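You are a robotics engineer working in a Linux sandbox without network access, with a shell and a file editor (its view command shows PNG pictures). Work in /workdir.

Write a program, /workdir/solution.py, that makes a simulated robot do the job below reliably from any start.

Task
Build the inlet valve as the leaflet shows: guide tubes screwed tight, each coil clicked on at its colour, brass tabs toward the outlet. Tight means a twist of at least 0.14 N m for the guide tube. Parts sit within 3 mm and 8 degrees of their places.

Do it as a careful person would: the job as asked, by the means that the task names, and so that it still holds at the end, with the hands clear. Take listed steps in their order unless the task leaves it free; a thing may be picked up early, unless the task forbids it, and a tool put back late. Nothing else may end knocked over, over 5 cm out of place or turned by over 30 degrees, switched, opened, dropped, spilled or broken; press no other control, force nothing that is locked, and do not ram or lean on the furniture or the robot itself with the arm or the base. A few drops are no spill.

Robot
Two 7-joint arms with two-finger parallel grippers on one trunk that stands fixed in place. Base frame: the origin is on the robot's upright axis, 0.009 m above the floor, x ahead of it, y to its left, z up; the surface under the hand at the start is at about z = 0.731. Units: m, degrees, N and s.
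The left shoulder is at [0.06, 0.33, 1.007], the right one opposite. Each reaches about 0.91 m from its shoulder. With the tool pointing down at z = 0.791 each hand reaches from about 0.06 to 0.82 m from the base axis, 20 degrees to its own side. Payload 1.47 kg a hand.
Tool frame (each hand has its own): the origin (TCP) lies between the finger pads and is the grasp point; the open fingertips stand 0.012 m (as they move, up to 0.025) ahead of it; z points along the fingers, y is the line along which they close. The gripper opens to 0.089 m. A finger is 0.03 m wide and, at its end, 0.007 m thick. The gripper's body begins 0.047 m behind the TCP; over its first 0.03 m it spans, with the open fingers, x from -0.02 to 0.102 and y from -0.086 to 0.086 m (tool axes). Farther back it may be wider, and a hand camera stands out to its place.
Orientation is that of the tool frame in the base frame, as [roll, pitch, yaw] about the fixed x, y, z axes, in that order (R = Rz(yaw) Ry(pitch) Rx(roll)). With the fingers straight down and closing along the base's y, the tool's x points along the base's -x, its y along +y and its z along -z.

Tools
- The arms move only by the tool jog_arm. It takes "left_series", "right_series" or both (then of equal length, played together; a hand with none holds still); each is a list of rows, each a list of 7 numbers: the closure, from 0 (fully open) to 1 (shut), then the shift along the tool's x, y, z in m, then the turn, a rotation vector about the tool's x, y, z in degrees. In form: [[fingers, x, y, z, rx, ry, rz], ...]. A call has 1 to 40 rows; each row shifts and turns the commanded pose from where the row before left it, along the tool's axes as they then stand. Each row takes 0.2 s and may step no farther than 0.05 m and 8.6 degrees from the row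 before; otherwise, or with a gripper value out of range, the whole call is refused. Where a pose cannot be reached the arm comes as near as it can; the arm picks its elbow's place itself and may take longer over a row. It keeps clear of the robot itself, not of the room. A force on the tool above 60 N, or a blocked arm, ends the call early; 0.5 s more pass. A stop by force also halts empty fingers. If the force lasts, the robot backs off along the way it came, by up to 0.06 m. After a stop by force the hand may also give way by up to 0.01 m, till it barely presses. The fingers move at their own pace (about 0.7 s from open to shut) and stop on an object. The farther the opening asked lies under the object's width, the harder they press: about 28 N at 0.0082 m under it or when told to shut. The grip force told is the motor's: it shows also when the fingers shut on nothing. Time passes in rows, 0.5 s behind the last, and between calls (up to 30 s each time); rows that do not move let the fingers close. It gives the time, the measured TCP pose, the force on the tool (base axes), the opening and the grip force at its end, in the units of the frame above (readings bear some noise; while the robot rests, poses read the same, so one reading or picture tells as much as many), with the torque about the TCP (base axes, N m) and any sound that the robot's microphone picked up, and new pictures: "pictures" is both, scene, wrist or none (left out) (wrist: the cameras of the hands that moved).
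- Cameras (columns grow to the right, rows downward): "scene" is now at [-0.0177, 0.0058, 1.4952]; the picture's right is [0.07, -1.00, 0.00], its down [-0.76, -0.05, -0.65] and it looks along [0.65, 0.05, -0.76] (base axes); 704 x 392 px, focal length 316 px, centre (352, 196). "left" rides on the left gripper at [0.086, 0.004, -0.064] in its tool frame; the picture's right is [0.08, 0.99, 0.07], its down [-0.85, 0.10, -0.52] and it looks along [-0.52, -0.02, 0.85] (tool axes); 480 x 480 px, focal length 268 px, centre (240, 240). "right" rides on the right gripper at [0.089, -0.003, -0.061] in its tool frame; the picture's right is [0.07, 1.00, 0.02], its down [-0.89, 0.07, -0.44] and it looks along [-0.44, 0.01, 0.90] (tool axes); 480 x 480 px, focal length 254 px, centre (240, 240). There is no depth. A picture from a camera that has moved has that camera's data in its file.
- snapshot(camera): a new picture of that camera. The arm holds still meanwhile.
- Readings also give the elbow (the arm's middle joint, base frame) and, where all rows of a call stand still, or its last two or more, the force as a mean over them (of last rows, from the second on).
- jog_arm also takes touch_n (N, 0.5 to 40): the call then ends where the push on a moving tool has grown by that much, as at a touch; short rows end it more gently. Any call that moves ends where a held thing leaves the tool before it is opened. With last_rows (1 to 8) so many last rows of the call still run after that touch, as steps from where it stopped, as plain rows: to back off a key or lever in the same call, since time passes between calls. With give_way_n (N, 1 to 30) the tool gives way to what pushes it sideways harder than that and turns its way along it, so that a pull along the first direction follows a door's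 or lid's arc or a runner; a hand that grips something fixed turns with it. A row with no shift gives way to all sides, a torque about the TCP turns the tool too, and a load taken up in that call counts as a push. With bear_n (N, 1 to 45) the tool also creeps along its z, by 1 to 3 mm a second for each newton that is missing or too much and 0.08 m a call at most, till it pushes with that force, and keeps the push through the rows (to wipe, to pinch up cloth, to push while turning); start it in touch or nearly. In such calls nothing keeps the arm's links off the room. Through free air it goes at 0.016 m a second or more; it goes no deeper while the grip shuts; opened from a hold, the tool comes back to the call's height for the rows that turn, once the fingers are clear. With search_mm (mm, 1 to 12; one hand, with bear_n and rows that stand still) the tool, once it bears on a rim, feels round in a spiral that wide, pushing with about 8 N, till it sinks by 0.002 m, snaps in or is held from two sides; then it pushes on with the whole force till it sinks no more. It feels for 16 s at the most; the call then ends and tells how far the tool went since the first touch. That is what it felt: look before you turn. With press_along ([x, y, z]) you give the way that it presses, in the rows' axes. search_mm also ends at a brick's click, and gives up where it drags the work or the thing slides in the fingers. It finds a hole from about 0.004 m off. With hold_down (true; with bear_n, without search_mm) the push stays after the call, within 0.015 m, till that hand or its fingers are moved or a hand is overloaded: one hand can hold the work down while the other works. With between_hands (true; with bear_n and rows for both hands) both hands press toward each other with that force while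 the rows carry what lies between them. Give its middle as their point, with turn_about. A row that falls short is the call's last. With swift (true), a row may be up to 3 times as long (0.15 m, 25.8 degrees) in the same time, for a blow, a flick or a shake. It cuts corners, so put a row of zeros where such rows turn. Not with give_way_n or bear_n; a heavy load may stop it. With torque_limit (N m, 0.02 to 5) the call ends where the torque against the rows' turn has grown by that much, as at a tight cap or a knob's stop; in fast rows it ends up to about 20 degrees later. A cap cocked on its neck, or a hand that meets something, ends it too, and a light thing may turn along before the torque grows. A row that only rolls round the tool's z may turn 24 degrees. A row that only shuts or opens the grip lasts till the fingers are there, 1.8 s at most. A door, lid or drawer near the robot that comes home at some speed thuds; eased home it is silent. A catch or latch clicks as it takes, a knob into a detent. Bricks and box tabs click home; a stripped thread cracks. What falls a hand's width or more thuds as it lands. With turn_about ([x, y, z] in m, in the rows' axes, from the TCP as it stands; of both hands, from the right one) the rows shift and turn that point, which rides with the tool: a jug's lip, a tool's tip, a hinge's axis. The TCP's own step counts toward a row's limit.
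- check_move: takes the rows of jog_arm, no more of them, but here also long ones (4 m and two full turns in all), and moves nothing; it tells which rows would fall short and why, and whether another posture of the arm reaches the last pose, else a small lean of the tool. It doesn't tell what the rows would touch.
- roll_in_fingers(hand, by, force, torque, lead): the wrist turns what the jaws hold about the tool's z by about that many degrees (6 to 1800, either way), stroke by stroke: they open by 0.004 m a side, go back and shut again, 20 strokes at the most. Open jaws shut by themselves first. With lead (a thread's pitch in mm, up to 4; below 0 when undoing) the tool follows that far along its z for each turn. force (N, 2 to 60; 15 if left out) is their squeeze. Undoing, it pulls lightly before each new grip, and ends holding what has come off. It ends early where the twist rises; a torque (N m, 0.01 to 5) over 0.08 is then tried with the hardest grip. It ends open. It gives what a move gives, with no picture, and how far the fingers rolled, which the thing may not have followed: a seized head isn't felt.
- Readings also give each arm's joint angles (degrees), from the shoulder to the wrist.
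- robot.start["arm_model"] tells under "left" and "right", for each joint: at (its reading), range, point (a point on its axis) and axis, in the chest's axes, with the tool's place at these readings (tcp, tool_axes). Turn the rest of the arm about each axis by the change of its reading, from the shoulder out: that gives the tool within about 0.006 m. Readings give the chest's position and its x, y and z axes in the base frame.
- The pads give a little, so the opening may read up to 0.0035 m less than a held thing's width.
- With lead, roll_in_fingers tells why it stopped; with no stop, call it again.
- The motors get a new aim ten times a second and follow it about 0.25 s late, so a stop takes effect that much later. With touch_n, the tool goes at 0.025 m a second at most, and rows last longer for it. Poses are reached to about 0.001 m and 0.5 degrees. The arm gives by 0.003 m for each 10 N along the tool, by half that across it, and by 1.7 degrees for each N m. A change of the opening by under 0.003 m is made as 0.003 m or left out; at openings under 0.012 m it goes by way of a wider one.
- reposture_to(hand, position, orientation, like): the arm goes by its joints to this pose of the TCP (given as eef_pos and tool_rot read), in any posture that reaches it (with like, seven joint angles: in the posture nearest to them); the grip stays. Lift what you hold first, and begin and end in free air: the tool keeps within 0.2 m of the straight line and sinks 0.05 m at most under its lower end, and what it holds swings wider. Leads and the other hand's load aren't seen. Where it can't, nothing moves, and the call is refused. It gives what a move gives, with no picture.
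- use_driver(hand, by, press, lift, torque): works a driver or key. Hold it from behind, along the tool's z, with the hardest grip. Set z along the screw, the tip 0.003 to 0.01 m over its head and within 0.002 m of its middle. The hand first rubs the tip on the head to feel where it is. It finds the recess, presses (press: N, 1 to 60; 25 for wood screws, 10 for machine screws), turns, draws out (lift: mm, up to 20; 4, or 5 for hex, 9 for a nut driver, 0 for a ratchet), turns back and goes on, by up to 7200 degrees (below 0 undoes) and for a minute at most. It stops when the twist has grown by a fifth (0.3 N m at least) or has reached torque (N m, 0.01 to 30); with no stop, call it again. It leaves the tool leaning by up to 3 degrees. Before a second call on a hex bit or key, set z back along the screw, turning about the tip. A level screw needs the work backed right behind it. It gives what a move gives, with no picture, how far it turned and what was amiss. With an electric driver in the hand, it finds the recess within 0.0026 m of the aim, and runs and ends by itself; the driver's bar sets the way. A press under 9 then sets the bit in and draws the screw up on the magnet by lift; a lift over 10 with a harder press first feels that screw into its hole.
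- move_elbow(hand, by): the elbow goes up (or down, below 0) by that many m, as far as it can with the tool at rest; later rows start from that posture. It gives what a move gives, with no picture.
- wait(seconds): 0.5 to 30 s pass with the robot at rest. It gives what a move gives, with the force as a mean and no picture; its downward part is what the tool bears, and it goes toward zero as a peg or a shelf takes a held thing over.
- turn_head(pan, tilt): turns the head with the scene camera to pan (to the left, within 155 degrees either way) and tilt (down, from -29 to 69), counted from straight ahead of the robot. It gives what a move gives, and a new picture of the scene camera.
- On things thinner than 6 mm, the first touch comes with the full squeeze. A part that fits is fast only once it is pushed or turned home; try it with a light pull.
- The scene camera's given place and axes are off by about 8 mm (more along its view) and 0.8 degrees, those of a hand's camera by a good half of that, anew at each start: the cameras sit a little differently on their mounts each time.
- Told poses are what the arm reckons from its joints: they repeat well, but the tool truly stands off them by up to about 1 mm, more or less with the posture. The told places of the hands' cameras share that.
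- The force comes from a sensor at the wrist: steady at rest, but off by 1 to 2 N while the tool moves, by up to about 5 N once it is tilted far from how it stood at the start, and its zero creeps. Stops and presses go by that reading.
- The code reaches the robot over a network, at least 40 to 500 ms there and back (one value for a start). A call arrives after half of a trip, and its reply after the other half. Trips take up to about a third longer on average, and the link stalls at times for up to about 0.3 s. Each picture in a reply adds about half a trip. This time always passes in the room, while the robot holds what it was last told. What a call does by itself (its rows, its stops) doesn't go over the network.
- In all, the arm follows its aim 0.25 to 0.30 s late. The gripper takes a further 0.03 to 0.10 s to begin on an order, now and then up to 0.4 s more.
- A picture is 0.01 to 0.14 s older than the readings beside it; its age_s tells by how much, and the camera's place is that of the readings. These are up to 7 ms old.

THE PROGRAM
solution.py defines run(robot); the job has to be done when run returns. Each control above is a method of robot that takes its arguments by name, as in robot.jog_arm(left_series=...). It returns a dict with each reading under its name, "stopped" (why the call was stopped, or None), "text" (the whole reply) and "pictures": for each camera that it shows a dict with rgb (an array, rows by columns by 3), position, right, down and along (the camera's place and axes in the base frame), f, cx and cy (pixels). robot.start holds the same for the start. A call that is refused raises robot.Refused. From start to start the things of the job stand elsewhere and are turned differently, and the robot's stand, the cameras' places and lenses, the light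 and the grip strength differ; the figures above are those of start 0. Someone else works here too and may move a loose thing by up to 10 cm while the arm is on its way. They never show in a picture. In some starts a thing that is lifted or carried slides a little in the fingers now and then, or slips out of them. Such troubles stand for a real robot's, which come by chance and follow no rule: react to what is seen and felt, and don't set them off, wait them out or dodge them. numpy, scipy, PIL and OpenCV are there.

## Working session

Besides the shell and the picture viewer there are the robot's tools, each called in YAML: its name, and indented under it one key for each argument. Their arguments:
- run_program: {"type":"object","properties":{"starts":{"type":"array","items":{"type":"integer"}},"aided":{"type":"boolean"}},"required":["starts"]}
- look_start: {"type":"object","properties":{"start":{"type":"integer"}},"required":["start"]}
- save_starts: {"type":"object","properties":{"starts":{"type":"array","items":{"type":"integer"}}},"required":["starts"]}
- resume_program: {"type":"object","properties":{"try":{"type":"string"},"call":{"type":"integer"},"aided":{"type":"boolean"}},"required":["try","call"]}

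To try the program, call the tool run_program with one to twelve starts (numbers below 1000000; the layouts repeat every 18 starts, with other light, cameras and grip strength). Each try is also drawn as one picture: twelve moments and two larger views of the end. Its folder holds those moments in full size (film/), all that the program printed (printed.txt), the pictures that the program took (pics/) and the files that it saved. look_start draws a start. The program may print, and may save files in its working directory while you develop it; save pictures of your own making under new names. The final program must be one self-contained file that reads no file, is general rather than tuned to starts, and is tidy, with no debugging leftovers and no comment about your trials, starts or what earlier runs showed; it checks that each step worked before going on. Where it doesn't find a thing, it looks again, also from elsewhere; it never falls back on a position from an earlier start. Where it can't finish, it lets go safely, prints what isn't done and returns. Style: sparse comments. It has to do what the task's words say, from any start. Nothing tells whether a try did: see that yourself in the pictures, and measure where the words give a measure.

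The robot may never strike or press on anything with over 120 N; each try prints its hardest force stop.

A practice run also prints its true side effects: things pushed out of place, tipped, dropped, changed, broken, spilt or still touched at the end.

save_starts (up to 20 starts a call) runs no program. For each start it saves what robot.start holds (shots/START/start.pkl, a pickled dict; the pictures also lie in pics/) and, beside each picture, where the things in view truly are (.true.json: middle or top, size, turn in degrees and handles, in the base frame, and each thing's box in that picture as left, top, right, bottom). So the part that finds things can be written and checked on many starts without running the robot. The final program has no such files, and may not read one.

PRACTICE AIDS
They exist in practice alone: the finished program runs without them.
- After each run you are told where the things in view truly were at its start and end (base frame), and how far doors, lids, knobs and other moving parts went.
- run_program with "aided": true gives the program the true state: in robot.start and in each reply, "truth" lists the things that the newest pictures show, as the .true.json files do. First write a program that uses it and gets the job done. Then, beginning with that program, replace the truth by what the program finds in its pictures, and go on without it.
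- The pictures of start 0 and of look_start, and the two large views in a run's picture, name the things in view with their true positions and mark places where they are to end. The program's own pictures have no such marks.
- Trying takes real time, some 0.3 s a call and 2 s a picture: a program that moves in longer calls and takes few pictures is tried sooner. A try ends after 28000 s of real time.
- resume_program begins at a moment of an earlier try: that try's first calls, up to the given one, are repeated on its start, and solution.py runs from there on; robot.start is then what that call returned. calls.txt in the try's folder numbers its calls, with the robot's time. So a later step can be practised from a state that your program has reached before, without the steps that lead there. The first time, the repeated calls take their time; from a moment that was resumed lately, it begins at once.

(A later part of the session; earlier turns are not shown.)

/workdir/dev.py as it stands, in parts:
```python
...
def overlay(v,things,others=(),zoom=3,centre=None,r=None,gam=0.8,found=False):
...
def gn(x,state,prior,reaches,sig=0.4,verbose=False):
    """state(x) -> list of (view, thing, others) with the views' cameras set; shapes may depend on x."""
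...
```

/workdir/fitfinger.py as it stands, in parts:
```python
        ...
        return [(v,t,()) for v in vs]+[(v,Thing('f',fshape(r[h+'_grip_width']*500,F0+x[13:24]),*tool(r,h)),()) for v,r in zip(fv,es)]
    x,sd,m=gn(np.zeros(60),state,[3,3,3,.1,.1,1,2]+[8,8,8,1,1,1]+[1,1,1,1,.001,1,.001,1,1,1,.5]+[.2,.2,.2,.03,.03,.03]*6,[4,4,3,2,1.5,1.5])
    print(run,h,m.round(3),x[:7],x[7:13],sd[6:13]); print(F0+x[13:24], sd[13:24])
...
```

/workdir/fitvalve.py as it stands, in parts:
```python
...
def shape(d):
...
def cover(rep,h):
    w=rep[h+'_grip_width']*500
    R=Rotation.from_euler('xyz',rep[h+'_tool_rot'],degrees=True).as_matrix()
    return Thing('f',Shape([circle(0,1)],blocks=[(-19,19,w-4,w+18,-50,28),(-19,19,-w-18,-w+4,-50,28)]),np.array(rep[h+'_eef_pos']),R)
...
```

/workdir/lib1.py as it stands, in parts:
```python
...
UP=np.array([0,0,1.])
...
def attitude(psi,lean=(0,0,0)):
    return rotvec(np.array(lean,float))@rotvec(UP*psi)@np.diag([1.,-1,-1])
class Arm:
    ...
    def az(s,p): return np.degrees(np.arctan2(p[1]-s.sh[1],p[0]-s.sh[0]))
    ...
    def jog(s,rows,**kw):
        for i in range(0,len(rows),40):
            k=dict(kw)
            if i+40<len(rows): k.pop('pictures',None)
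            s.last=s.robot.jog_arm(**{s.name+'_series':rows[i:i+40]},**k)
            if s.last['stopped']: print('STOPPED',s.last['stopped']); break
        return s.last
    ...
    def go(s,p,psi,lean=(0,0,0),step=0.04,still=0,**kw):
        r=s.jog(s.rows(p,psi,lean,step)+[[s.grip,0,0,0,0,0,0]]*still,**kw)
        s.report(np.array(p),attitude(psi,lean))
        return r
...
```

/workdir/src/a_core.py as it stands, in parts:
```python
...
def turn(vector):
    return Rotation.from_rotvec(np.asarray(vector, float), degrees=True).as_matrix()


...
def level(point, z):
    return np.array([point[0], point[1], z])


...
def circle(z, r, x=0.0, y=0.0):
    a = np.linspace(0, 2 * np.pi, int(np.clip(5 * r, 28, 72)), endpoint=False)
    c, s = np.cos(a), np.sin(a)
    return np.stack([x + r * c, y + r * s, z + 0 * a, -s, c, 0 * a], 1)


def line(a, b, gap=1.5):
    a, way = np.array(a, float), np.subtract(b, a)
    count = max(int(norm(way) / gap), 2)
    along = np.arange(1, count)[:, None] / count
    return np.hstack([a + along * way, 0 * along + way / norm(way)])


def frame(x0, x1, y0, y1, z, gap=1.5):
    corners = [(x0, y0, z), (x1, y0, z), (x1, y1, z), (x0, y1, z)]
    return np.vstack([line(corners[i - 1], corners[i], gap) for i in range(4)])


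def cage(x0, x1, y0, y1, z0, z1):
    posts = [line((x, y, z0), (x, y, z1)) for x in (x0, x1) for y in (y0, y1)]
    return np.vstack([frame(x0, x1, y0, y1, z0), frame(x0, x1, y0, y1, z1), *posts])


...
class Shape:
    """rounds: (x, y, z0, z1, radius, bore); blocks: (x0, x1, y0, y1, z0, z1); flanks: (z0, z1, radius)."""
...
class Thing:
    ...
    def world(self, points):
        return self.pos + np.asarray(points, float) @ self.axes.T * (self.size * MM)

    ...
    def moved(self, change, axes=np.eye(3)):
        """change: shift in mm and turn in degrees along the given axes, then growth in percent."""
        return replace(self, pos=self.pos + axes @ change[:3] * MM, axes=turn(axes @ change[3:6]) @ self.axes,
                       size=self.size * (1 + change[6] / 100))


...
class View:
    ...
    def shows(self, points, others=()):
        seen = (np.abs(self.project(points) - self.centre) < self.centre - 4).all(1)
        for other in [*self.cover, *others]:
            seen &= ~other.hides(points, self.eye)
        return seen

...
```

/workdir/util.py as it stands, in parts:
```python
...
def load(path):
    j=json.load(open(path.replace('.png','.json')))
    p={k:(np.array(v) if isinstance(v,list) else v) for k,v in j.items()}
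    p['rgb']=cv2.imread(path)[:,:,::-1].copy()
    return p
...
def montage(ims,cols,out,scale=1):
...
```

View /workdir/pics/a.png

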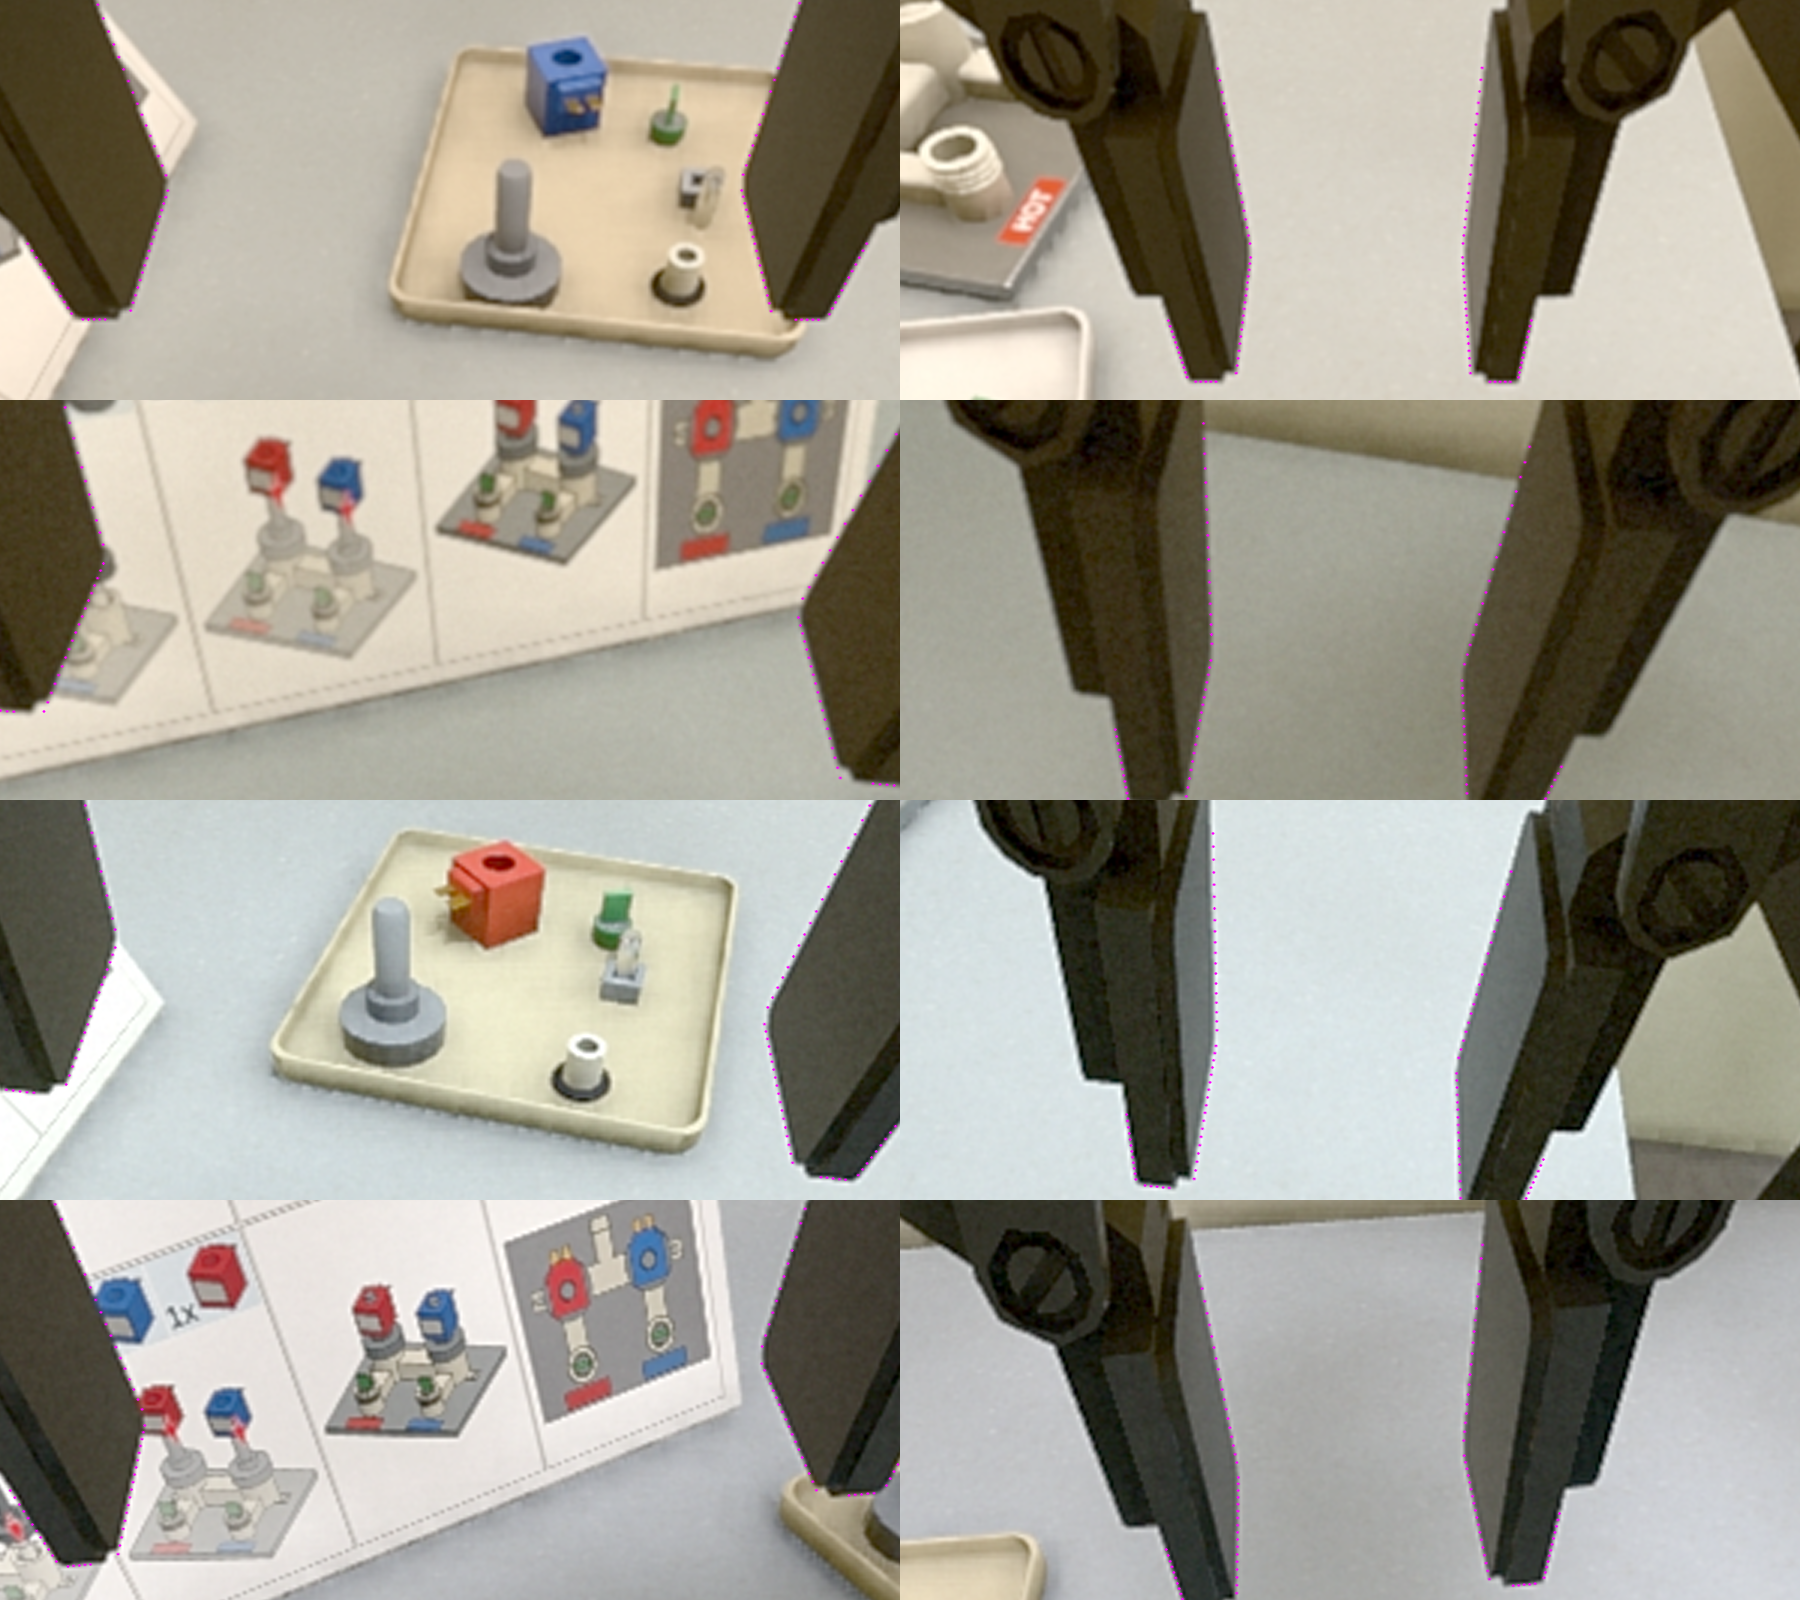

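```bash
cd /workdir; sed -i 's/F0=np.array(.*/F0=np.array([14.7,-38,0,16,1.5,6.8,-0.5,13,11,-16,0])/; s/\[1,1,1,1,.001,1,.001,1,1,1,.5\]/[1,1,1,1,.001,1,3,1,1,1,.5]/' fitfinger.py; python3 fitfinger.py
cat > fitparts.py <<'E'
from dev import *
from fitvalve import cover
def filt(d):
    r,h,rb,rm,tx,ty,H,hc=d
    return Shape([circle(h,r),circle(0,rb),circle(h,rm),cage(-tx,tx,-ty,ty,h,H)],[(0,0,0,hc,rb,0),(0,0,hc,h,r,0)],[(-tx,tx,-ty,ty,h-1,H)],[(hc,h,r)],180)
def dia(d):
    r,h,ro,ri,H=d
    return Shape([circle(0,r),circle(h,r),circle(h,ro),circle(H,ro),circle(H,ri)],[(0,0,0,h,r,0),(0,0,0,H,ro,0)],[],[(h,H,ro)])
def plu(d):
    r,rt,H,c=d
    return Shape([circle(H,rt)],[(0,0,0,H-c,r,0)],[],[(c,H-c,r)])
def tube(d):
    r,h,rc,hc,rt,H,rtt=d
    return Shape([circle(0,r),circle(h,r),circle(h,rc),circle(hc,rc),circle(H,rtt)],[(0,0,0,h,r,0),(0,0,0,hc,rc,0),(0,0,0,H-2,rt,0)],[],[(0,h,r),(h,hc,rc),(hc,H-2,rt)])
def coil(d):
    x,y,H,r,cx,cy,cz0,cz1,t0,t1,ty,tz=d
    return Shape([cage(-x,x,-y,y,0,H),circle(H,r),cage(-cx,cx,y,cy,cz0,cz1),frame(t0,t1,cy,ty,tz),frame(-t1,-t0,cy,ty,tz)],[],[(-x,x,-y,y,0,H),(-cx,cx,0,cy,cz0,cz1),(t0,t1,cy,ty,tz-.5,tz+.5),(-t1,-t0,cy,ty,tz-.5,tz+.5)],[],360)
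def tray(d):
    x,y,H,w,hx,hy,ho,hi,hh=d
    e=[]
    for a,b in((x,y),(x-w,y-w)):
        for s in(-1,1): e+=[line((-a+12,s*b,H),(a-12,s*b,H),3),line((s*a,-b+12,H),(s*a,b-12,H),3)]
    return Shape(e+[cage(hx-ho,hx+ho,hy-ho,hy+ho,4,hh),frame(hx-hi,hx+hi,hy-hi,hy+hi,hh)],[],[(hx-ho,hx+ho,hy-ho,hy+ho,4,hh)])
M={'filter screen':(filt,[9.5,9,8.5,8,7,2,24,2]),'diaphragm':(dia,[12.8,2,8,5.2,19]),'plunger':(plu,[4.5,3.5,28,1.5]),'guide tube':(tube,[23,12,11,20,6.7,56,5]),'coil':(coil,[16,16,30,7.5,11,21,14,27,2.5,8,31,20]),'tray':(tray,[100,90,14,3,0,-48,9.5,5,14])}
cal=pickle.load(open('cal2.pkl','rb')); ims=[]
data={run:pickle.load(open(f'runs/{run}/log.pkl','rb')) for run,h in cal}
for kind,(f,D0) in M.items():
  if len(sys.argv)>1 and kind not in sys.argv[1:]: continue
  D0=np.array(D0,float)
  for (run,h),(c0,size,vp) in cal.items():
    L=data[run]
    vs=[View(e['reply']['pictures'][h],c0,cover=[cover(e['reply'],h)]) for e in L['log'] if e['hand']==h and e['tag'] not in('valve','finger')]
    T=[t for t in L['truth'] if kind in t['name'] and (t['centre'][1]>0)==(h=='left')][0]
    t0=Thing('v',f(D0),level(T['centre'],vp[2]+0.0005+(0.004*size if kind!='tray' else 0)),turn(UP*T['yaw']),size)
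    if kind=='coil': t0.pos=t0.world([0,-7.5,0])
    vs=[v for v in vs if v.shows(t0.pos[None])[0]]
    n=len(D0)
    def state(x):
        t=t0.moved(x[:7]); t.shape=f(D0+x[7:7+n]); return [(v,t,()) for v in vs]
    x,sd,m=gn(np.zeros(7+n),state,[1,1,.001,.001,.001,1,.001]+[2]*n,[6,6,4,4,3,2,1.5,1.5])
    print(kind,run,h,m.round(3),x[[0,1,5]],D0+x[7:])
    st=state(x); st.sort(key=lambda s:norm(s[0].eye-t0.pos))
    v,t,_=st[0]
    ims+=[overlay(v,[t],zoom=4 if kind!='tray' else 1,centre=t.pos+UP*t.shape.height/2000,r=45 if kind!='tray' else 180,gam=0.7)]
montage(ims,4,'pics/a.png')
E
time python3 fitparts.py
```

```text
005_start5 left 0.114 [-0.54  0.09 -0.52 -0.11  0.07  0.07  0.46] [-0.    0.14 -0.41  0.03  0.04 -0.06] [0.31 0.09 0.25 0.75 0.02 0.03 0.03]
[ 13.98 -38.     0.73  15.84   1.5    6.83  -2.23  13.    11.   -16.     0.02] [0.29 1.   0.14 0.29 0.   0.06 0.75 1.   1.   1.   0.03]
005_start5 right 0.132 [-0.65 -0.07  1.1  -0.12  0.08  0.09 -0.2 ] [-0.2   0.04  0.28 -0.    0.07 -0.11] [0.31 0.07 0.25 0.7  0.02 0.03 0.02]
[ 14.6  -38.     1.16  15.71   1.5    6.77  -2.61  13.    11.   -16.     0.13] [0.24 1.   0.1  0.24 0.   0.05 0.71 1.   1.   1.   0.02]
005_start4 left 0.113 [ 0.03 -0.73  0.12 -0.11  0.01 -0.45 -0.46] [-0.29 -0.05  0.36 -0.03  0.09 -0.19] [0.3  0.1  0.3  0.8  0.02 0.03 0.02]
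[ 14.17 -38.     0.7   15.63   1.5    6.93  -1.33  13.    11.   -16.    -0.11] [0.27 1.   0.13 0.28 0.   0.06 0.82 1.   1.   1.   0.03]
005_start4 right 0.099 [-0.14 -0.1  -0.55 -0.01  0.01 -0.32 -0.26] [-0.58 -0.04  0.39  0.03  0.16 -0.33] [0.31 0.09 0.29 0.75 0.02 0.03 0.02]
[ 14.3  -38.     1.18  16.07   1.5    6.69  -1.45  13.    11.   -16.     0.02] [0.28 1.   0.12 0.28 0.   0.06 0.76 1.   1.   1.   0.03]
['px', 'pz0', 'pz1', 'fx', 'fy0', 'fy1', 'tip', 'rx', 'ry', 'rz', 'gap']
filter screen 005_start5 left 0.294 [-0.27 -0.51 -0.55] [ 9.41  9.58  7.82  9.44  6.79  1.67 23.15  2.  ]
filter screen 005_start5 right 0.307 [-0.01 -0.23 -0.51] [ 9.5   9.59  8.17  9.53  6.44  1.62 23.17  2.  ]
filter screen 005_start4 left 0.243 [ 0.59 -0.92 -0.32] [ 9.59  9.32  8.37  9.62  6.73  1.73 22.88  2.  ]
filter screen 005_start4 right 0.197 [-0.63  0.3   0.73] [ 9.5   9.61  8.06  9.5   6.63  1.75 23.06  2.  ]
diaphragm 005_start5 left 0.342 [-0.22  0.5   0.  ] [12.47  1.36  7.61  4.66 18.55]
diaphragm 005_start5 right 0.322 [-0.45 -0.1   0.  ] [12.56  1.83  7.71  4.64 18.44]
diaphragm 005_start4 left 0.3 [ 0.5  -0.88  0.  ] [12.58  2.44  7.62  4.76 18.18]
diaphragm 005_start4 right 0.246 [-0.34  0.05  0.  ] [12.65  1.89  7.64  4.8  18.51]
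plunger 005_start5 left 0.432 [0.12 0.53 0.  ] [ 4.2   3.26 27.76  1.5 ]
plunger 005_start5 right 0.347 [-0.15  0.08  0.  ] [ 4.31  3.38 27.45  1.5 ]
plunger 005_start4 left 0.349 [-0.22 -1.08  0.  ] [ 4.51  3.43 27.09  1.5 ]
plunger 005_start4 right 0.247 [-0.1   0.28  0.  ] [ 4.48  3.28 27.58  1.5 ]
guide tube 005_start5 left 0.378 [-0.48 -0.29 -0.  ] [22.7  11.54 11.42 21.4   7.48 55.35  5.95]
guide tube 005_start5 right 0.383 [-0.14 -0.24 -0.  ] [22.88 11.31 11.15 20.18  7.31 55.16  6.02]
guide tube 005_start4 left 0.337 [-0.22 -0.53 -0.  ] [22.8  11.17 11.5  20.77  7.75 54.98  6.07]
guide tube 005_start4 right 0.295 [-0.36 -0.42  0.  ] [22.78 11.52 11.41 21.28  7.48 55.27  5.99]
coil 005_start5 left 0.321 [-0.03 -0.17 -0.34] [15.73 15.72 29.23  7.84 10.62 22.   14.28 26.91  2.27  8.73 31.14 21.63]
coil 005_start5 right 0.27 [-0.53 -0.18 -0.05] [15.76 15.88 29.26  7.87 10.67 22.01 15.36 26.94  1.87  8.99 31.34 21.76]
coil 005_start4 left 0.256 [ 0.23 -0.53  0.2 ] [15.81 15.81 29.03  8.   11.04 21.93 16.2  26.34  2.32  8.6  30.99 21.5 ]
coil 005_start4 right 0.206 [-0.02 -0.23 -0.35] [15.87 15.75 29.23  7.98 10.8  21.73 14.98 26.8   2.26  8.77 31.07 21.38]
tray 005_start5 left 0.295 [-0.12 -0.82  0.38] [ 99.9   89.98  12.83   2.6   -0.11 -44.84   8.92   4.92  13.32]
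tray 005_start5 right 0.273 [-0.65 -0.32  0.37] [ 99.74  89.77  13.34   2.56  -0.05 -44.93   8.87   4.85  13.29]
tray 005_start4 left 0.225 [ 0.45 -1.   -0.29] [ 99.9   89.96  12.81   2.71   0.06 -48.77   8.85   5.03  13.18]
tray 005_start4 right 0.231 [-0.1   0.21 -0.32] [ 99.82  89.83  13.03   2.52   0.02 -48.66   8.93   5.09  13.19]
real	0m15.781s
user	0m15.814s
sys	0m0.196s
```

View /workdir/pics/a.png

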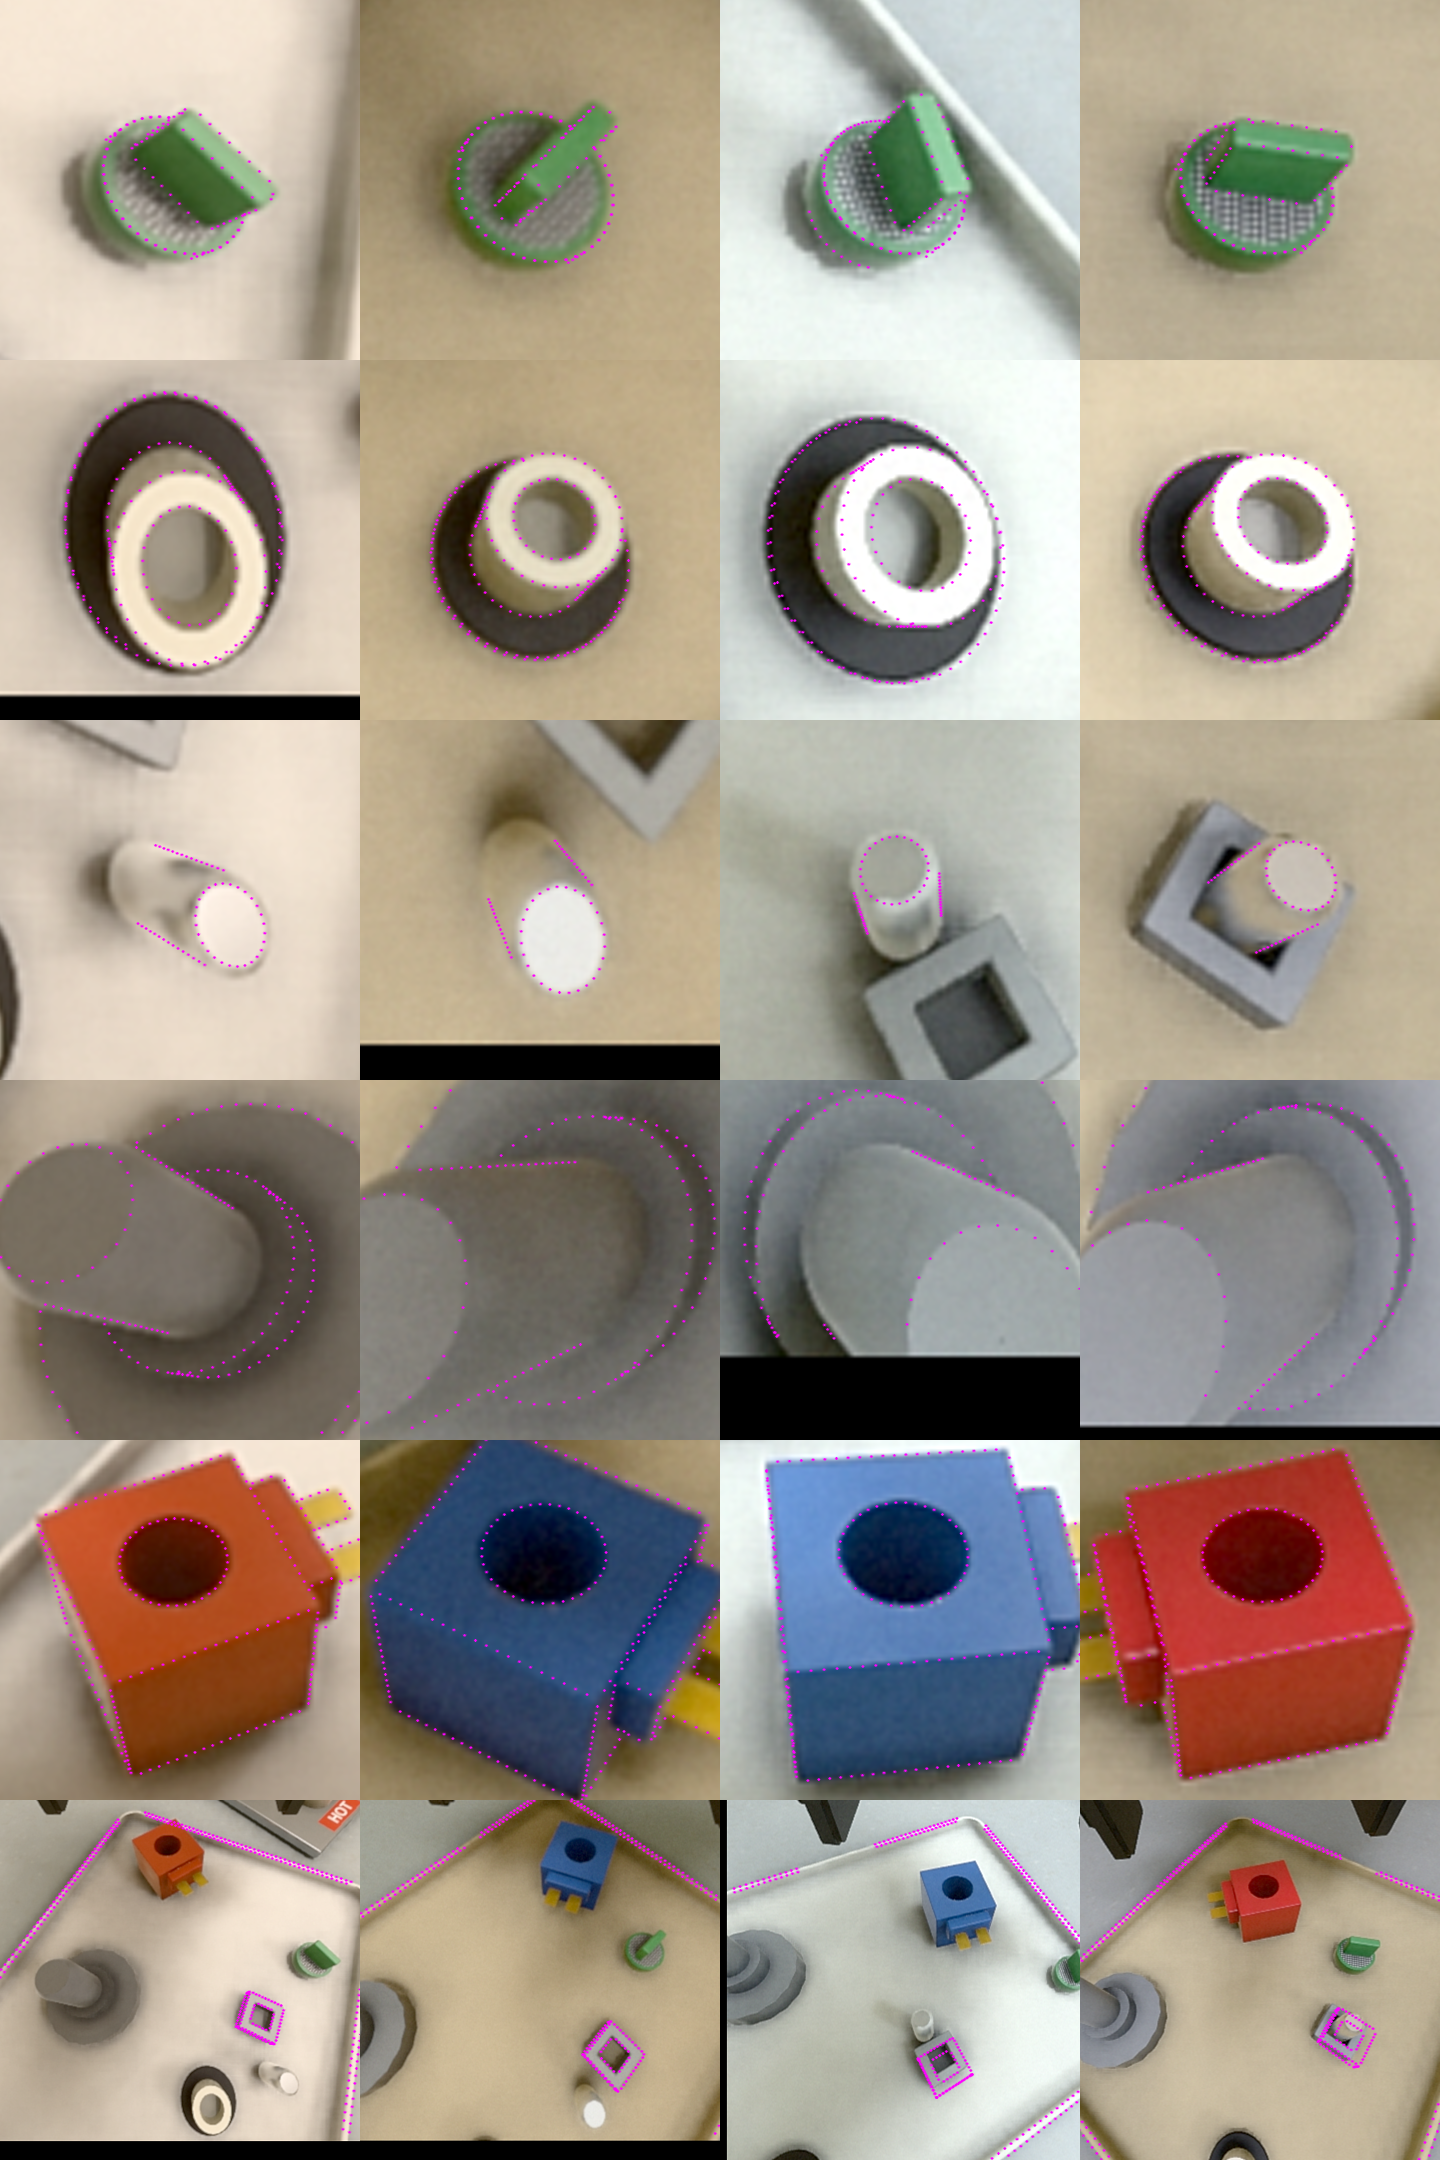

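```bash
cd /workdir; cat lib1.py > solution.py; cat >> solution.py <<'E'
def run(robot):
    name='right'
    a=Arm(robot,name)
    p=np.array([0.56,0.28*a.side,0.95]); psi=90
    R=attitude(psi)
    r=a.last=robot.reposture_to(hand=name,position=p.tolist(),orientation=Rot.from_matrix(R).as_euler('xyz',degrees=True).tolist(),like=[-a.side*a.az(p),5,0,112,0,63,a.side*(psi-a.az(p))])
    a.go([0.66,-0.02,0.85],90,still=6)
    Z=[[0]*7]
    for ax,st in ((1,0.0002),(2,0.0002),(4,0.1)):
        p0,R0=a.p,a.R; c=0
        for s in [1]*8+[-1]*8:
            row=[0]*7; row[ax]=s*st; c+=s*st
            r=a.jog([row]+Z*4)
            print(ax,round(c*(1000 if ax<4 else 1),2),np.round(R0.T@(a.p-p0)*1000,1),np.round(Rot.from_matrix(R0.T@a.R).as_rotvec(degrees=True),1),r[name+'_joint angles'])
    p0,R0=a.p,a.R
    for k in range(10):
        r=a.jog([[0,0,0,0.002,0,0,0]]+Z*4); print('z',2*k+2,np.round(R0.T@(a.p-p0)*1000,1),r[name+'_joint angles'])
    p0,R0=a.p,a.R
    for k in range(10):
        r=a.jog([[0,0.0002,0.0002,-0.004,0,0,0],[0,0,0,0.002,0,0,0],[0,0,0,0.002,0,0,0]]+Z*4); print('hop',round(.2*k+.2,1),np.round(R0.T@(a.p-p0)*1000,1),r[name+'_joint angles'])
E
```

```text
(no output)
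```

run_program:
  starts: [5]
  aided: true

```text
start 5: the program ran to its end; ended at 131 s after 70 calls; force stops 0; side effects: none; picture: runs/007_start5/film.png
truly, at the start (base frame, m): inlet valve body middle [0.636, 0.025, 0.758], turned -107.0 degrees; diaphragm middle [0.603, 0.295, 0.748], turned 166.0 degrees; plunger middle [0.581, 0.272, 0.752], turned -164.0 degrees; filter screen middle [0.578, 0.21, 0.75], turned -25.0 degrees; diaphragm middle [0.587, -0.186, 0.748], turned -33.0 degrees; plunger middle [0.58, -0.234, 0.752], turned -50.0 degrees; filter screen middle [0.604, -0.299, 0.75], turned 91.0 degrees; guide tube middle [0.677, 0.283, 0.767], turned 118.0 degrees; red coil middle [0.675, 0.195, 0.753], turned 62.0 degrees; guide tube middle [0.663, -0.173, 0.767], turned -121.0 degrees; blue coil middle [0.658, -0.299, 0.753], turned 29.0 degrees; beige parts tray middle [0.63, -0.25, 0.741], turned -86.0 degrees
truly, at the end (base frame, m): inlet valve body middle [0.636, 0.025, 0.758], turned -107.0 degrees; diaphragm middle [0.603, 0.295, 0.748], turned 166.0 degrees; plunger middle [0.581, 0.272, 0.752], turned -164.0 degrees; filter screen middle [0.578, 0.21, 0.75], turned -25.0 degrees; diaphragm middle [0.587, -0.186, 0.748], turned -33.0 degrees; plunger middle [0.58, -0.234, 0.752], turned -50.0 degrees; filter screen middle [0.604, -0.299, 0.75], turned 91.0 degrees; guide tube middle [0.677, 0.283, 0.767], turned 118.0 degrees; red coil middle [0.675, 0.195, 0.753], turned 62.0 degrees; guide tube middle [0.663, -0.173, 0.767], turned -121.0 degrees; blue coil middle [0.658, -0.299, 0.753], turned 29.0 degrees; beige parts tray middle [0.63, -0.25, 0.741], turned -86.0 degrees; valve leaflet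 middle [0.934, -0.044, 0.865], turned -86.0 degrees; white parts tray middle [0.64, 0.255, 0.741], turned -87.0 degrees
.9, 48.6, 5.8, 65.0, -5.0, 66.6, -60.3]
4 0.2 [ 0.1  0.  -0. ] [0. 0. 0.] [23.9, 48.6, 5.8, 65.0, -5.0, 66.6, -60.3]
4 0.3 [0. 0. 0.] [0. 0. 0.] [23.9, 48.6, 5.8, 65.0, -5.0, 66.6, -60.3]
4 0.4 [-0.   0.1  0. ] [0.5 0.  0. ] [23.8, 49.1, 5.9, 64.0, -4.8, 67.5, -60.5]
4 0.5 [-0.   0.1  0. ] [0.5 0.  0. ] [23.8, 49.1, 5.9, 64.0, -4.8, 67.5, -60.5]
4 0.6 [-0.   0.1  0. ] [0.5 0.  0. ] [23.8, 49.1, 5.9, 64.0, -4.8, 67.5, -60.5]
4 0.7 [-0.   0.1  0. ] [0.5 0.  0. ] [23.8, 49.1, 5.9, 64.0, -4.8, 67.5, -60.5]
4 0.8 [0. 0. 0.] [0.5 0.  0. ] [23.8, 49.1, 5.9, 64.0, -4.8, 67.5, -60.5]
4 0.7 [-0.   0.1  0. ] [0.5 0.  0. ] [23.8, 49.1, 5.9, 64.0, -4.8, 67.5, -60.5]
4 0.6 [0. 0. 0.] [0.5 0.  0. ] [23.8, 49.1, 5.9, 64.0, -4.8, 67.5, -60.5]
4 0.5 [-0.   0.1  0. ] [0.5 0.  0. ] [23.8, 49.1, 5.9, 64.0, -4.8, 67.5, -60.5]
4 0.4 [-0.   0.1  0. ] [0.5 0.  0. ] [23.8, 49.1, 5.9, 64.0, -4.8, 67.5, -60.5]
4 0.3 [0. 0. 0.] [0.5 0.  0. ] [23.8, 49.1, 5.9, 64.0, -4.8, 67.5, -60.5]
4 0.2 [-0.   0.1  0. ] [0.5 0.  0. ] [23.8, 49.1, 5.9, 64.0, -4.8, 67.5, -60.5]
4 0.1 [-0.  -0.2 -0.7] [0. 0. 0.] [23.9, 48.5, 5.8, 65.0, -5.0, 66.7, -60.3]
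4 0.0 [-0.  -0.2 -0.7] [0. 0. 0.] [23.9, 48.5, 5.8, 65.0, -5.0, 66.7, -60.3]
z 2 [0.1 0.1 1.7] [23.9, 48.6, 5.8, 65.1, -5.0, 66.4, -60.3]
z 4 [-0.2 -0.   3.8] [23.9, 48.7, 5.8, 65.3, -5.0, 66.2, -60.3]
z 6 [-0.1  0.1  5.8] [23.9, 48.8, 5.8, 65.4, -5.0, 65.9, -60.3]
z 8 [0.  0.1 7.8] [23.9, 48.9, 5.8, 65.5, -5.0, 65.7, -60.3]
z 10 [-0.1 -0.   9.8] [23.9, 49.1, 5.8, 65.7, -5.1, 65.4, -60.3]
z 12 [-0.1  0.1 11.9] [23.8, 49.2, 5.8, 65.8, -5.1, 65.2, -60.3]
z 14 [ 0.   0.1 13.8] [23.8, 49.3, 5.8, 65.9, -5.1, 65.0, -60.3]
z 16 [-0.1  0.2 16.3] [23.8, 49.5, 5.8, 66.0, -5.1, 64.7, -60.2]
z 18 [ 0.   0.2 18.1] [23.8, 49.6, 5.8, 66.1, -5.1, 64.5, -60.2]
z 20 [ 0.   0.2 20. ] [23.8, 49.7, 5.8, 66.2, -5.1, 64.2, -60.2]
hop 0.2 [0.1 0.1 0.5] [23.8, 49.8, 5.8, 66.1, -5.2, 64.2, -60.2]
hop 0.4 [0.2 0.4 0. ] [23.8, 49.8, 5.9, 66.0, -5.2, 64.3, -60.2]
hop 0.6 [ 0.5  0.8 -0.2] [23.8, 49.9, 5.9, 65.8, -5.2, 64.4, -60.2]
hop 0.8 [ 0.8  1.1 -0.2] [23.8, 50.1, 5.9, 65.6, -5.2, 64.5, -60.2]
hop 1.0 [1.1 1.  0.3] [23.9, 50.2, 5.9, 65.5, -5.2, 64.6, -60.1]
hop 1.2 [1.1 1.  0.3] [23.9, 50.2, 5.9, 65.5, -5.3, 64.5, -60.1]
hop 1.4 [1.1 1.8 0.1] [23.8, 50.4, 6.0, 65.1, -5.3, 64.7, -60.2]
hop 1.6 [1.2 2.  0.1] [23.8, 50.4, 6.0, 65.0, -5.3, 64.8, -60.2]
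hop 1.8 [2.  2.1 0.2] [23.9, 50.5, 6.0, 64.9, -5.3, 64.8, -60.1]
hop 2.0 [2.  2.2 0.3] [23.8, 50.5, 6.0, 64.8, -5.4, 64.8, -60.1]
```

```bash
cd /workdir; cat $(ls -td runs/* | head -1)/printed.txt | head -44
```

```text
right [ 0.66 -0.02  0.85] err [-0.3  0.1  0.6] [-0.1 -0.1  0.1] [23.9, 48.5, 5.8, 65.0, -4.9, 66.6, -60.3] F [-0.2, 0.0, -0.3] w 0.0888 t 6.0 ['right_joint angles: [23.9, 48.5, 5.8, 65.0, -4.9, 66.6, -60.3]', 'right_elbow: [0.2902, -0.2219, 1.162]', "right joints allow a turn about the tool's z of: [250.0, -130.0]"]
1 0.2 [0.  0.1 0.1] [0. 0. 0.] [23.9, 48.6, 5.8, 65.0, -4.9, 66.6, -60.3]
1 0.4 [0.  0.1 0.1] [0. 0. 0.] [23.9, 48.6, 5.8, 65.0, -4.9, 66.6, -60.3]
1 0.6 [0.  0.1 0.1] [0. 0. 0.] [23.9, 48.6, 5.8, 65.0, -4.9, 66.6, -60.3]
1 0.8 [0.  0.1 0.1] [0. 0. 0.] [23.9, 48.6, 5.8, 65.0, -4.9, 66.6, -60.3]
1 1.0 [1.2 0.  0.3] [0. 0. 0.] [24.0, 48.7, 5.8, 64.8, -5.0, 66.7, -60.3]
1 1.2 [1.2 0.  0.3] [0. 0. 0.] [24.0, 48.7, 5.8, 64.8, -5.0, 66.7, -60.3]
1 1.4 [1.2 0.  0.3] [0. 0. 0.] [24.0, 48.7, 5.8, 64.8, -5.0, 66.7, -60.3]
1 1.6 [1.2 0.  0.3] [0. 0. 0.] [24.0, 48.7, 5.8, 64.8, -5.0, 66.7, -60.3]
1 1.4 [1.2 0.  0.3] [0. 0. 0.] [24.0, 48.7, 5.8, 64.8, -5.0, 66.7, -60.3]
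1 1.2 [1.2 0.  0.3] [0. 0. 0.] [24.0, 48.7, 5.8, 64.8, -5.0, 66.7, -60.3]
1 1.0 [1.2 0.  0.3] [0. 0. 0.] [24.0, 48.7, 5.8, 64.8, -5.0, 66.7, -60.3]
1 0.8 [1.2 0.  0.3] [0. 0. 0.] [24.0, 48.7, 5.8, 64.8, -5.0, 66.7, -60.3]
1 0.6 [1.2 0.  0.3] [0. 0. 0.] [24.0, 48.7, 5.8, 64.8, -5.0, 66.7, -60.3]
1 0.4 [0.1 0.2 0.2] [0. 0. 0.] [23.9, 48.6, 5.8, 65.0, -5.0, 66.6, -60.3]
1 0.2 [0.1 0.2 0.2] [0. 0. 0.] [23.9, 48.6, 5.8, 65.0, -5.0, 66.6, -60.3]
1 0.0 [0.1 0.2 0.2] [0. 0. 0.] [23.9, 48.6, 5.8, 65.0, -5.0, 66.6, -60.3]
2 0.2 [0. 0. 0.] [0. 0. 0.] [23.9, 48.6, 5.8, 65.0, -5.0, 66.6, -60.3]
2 0.4 [-0.1  1.1  0.2] [0. 0. 0.] [23.9, 48.8, 5.8, 64.6, -5.0, 66.8, -60.4]
2 0.6 [-0.2  1.1  0.2] [0. 0. 0.] [23.9, 48.8, 5.8, 64.6, -5.0, 66.8, -60.4]
2 0.8 [-0.2  1.1  0.2] [0. 0. 0.] [23.9, 48.8, 5.8, 64.6, -5.0, 66.8, -60.4]
2 1.0 [-0.1  1.1  0.2] [0. 0. 0.] [23.9, 48.8, 5.8, 64.6, -5.0, 66.8, -60.4]
2 1.2 [-0.2  1.1  0.2] [0. 0. 0.] [23.9, 48.8, 5.8, 64.6, -5.0, 66.8, -60.4]
2 1.4 [-0.   2.1  0.2] [0. 0. 0.] [23.9, 49.1, 5.8, 64.1, -5.0, 67.0, -60.4]
2 1.6 [-0.   2.1  0.2] [0. 0. 0.] [23.9, 49.0, 5.8, 64.1, -5.0, 67.0, -60.4]
2 1.4 [-0.   2.1  0.2] [0. 0. 0.] [23.9, 49.0, 5.8, 64.1, -5.0, 67.0, -60.4]
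2 1.2 [-0.   2.1  0.2] [0. 0. 0.] [23.9, 49.0, 5.8, 64.1, -5.0, 67.0, -60.4]
2 1.0 [-0.4  1.   0.2] [0. 0. 0.] [23.9, 48.8, 5.8, 64.6, -5.0, 66.8, -60.4]
2 0.8 [-0.4  1.   0.2] [0. 0. 0.] [23.9, 48.8, 5.8, 64.6, -5.0, 66.8, -60.4]
2 0.6 [-0.4  1.   0.2] [0. 0. 0.] [23.9, 48.8, 5.8, 64.6, -5.0, 66.8, -60.4]
2 0.4 [-0.4  1.   0.2] [0. 0. 0.] [23.9, 48.8, 5.8, 64.6, -5.0, 66.8, -60.4]
2 0.2 [-0.4  1.   0.2] [0. 0. 0.] [23.9, 48.8, 5.8, 64.6, -5.0, 66.8, -60.4]
2 0.0 [-0.1  0.2  0.2] [0. 0. 0.] [23.9, 48.6, 5.8, 65.0, -5.0, 66.6, -60.3]
4 0.1 [ 0.1  0.  -0. ] [0. 0. 0.] [23.9, 48.6, 5.8, 65.0, -5.0, 66.6, -60.3]
4 0.2 [ 0.1  0.  -0. ] [0. 0. 0.] [23.9, 48.6, 5.8, 65.0, -5.0, 66.6, -60.3]
4 0.3 [0. 0. 0.] [0. 0. 0.] [23.9, 48.6, 5.8, 65.0, -5.0, 66.6, -60.3]
4 0.4 [-0.   0.1  0. ] [0.5 0.  0. ] [23.8, 49.1, 5.9, 64.0, -4.8, 67.5, -60.5]
4 0.5 [-0.   0.1  0. ] [0.5 0.  0. ] [23.8, 49.1, 5.9, 64.0, -4.8, 67.5, -60.5]
4 0.6 [-0.   0.1  0. ] [0.5 0.  0. ] [23.8, 49.1, 5.9, 64.0, -4.8, 67.5, -60.5]
4 0.7 [-0.   0.1  0. ] [0.5 0.  0. ] [23.8, 49.1, 5.9, 64.0, -4.8, 67.5, -60.5]
4 0.8 [0. 0. 0.] [0.5 0.  0. ] [23.8, 49.1, 5.9, 64.0, -4.8, 67.5, -60.5]
4 0.7 [-0.   0.1  0. ] [0.5 0.  0. ] [23.8, 49.1, 5.9, 64.0, -4.8, 67.5, -60.5]
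4 0.6 [0. 0. 0.] [0.5 0.  0. ] [23.8, 49.1, 5.9, 64.0, -4.8, 67.5, -60.5]
4 0.5 [-0.   0.1  0. ] [0.5 0.  0. ] [23.8, 49.1, 5.9, 64.0, -4.8, 67.5, -60.5]
```

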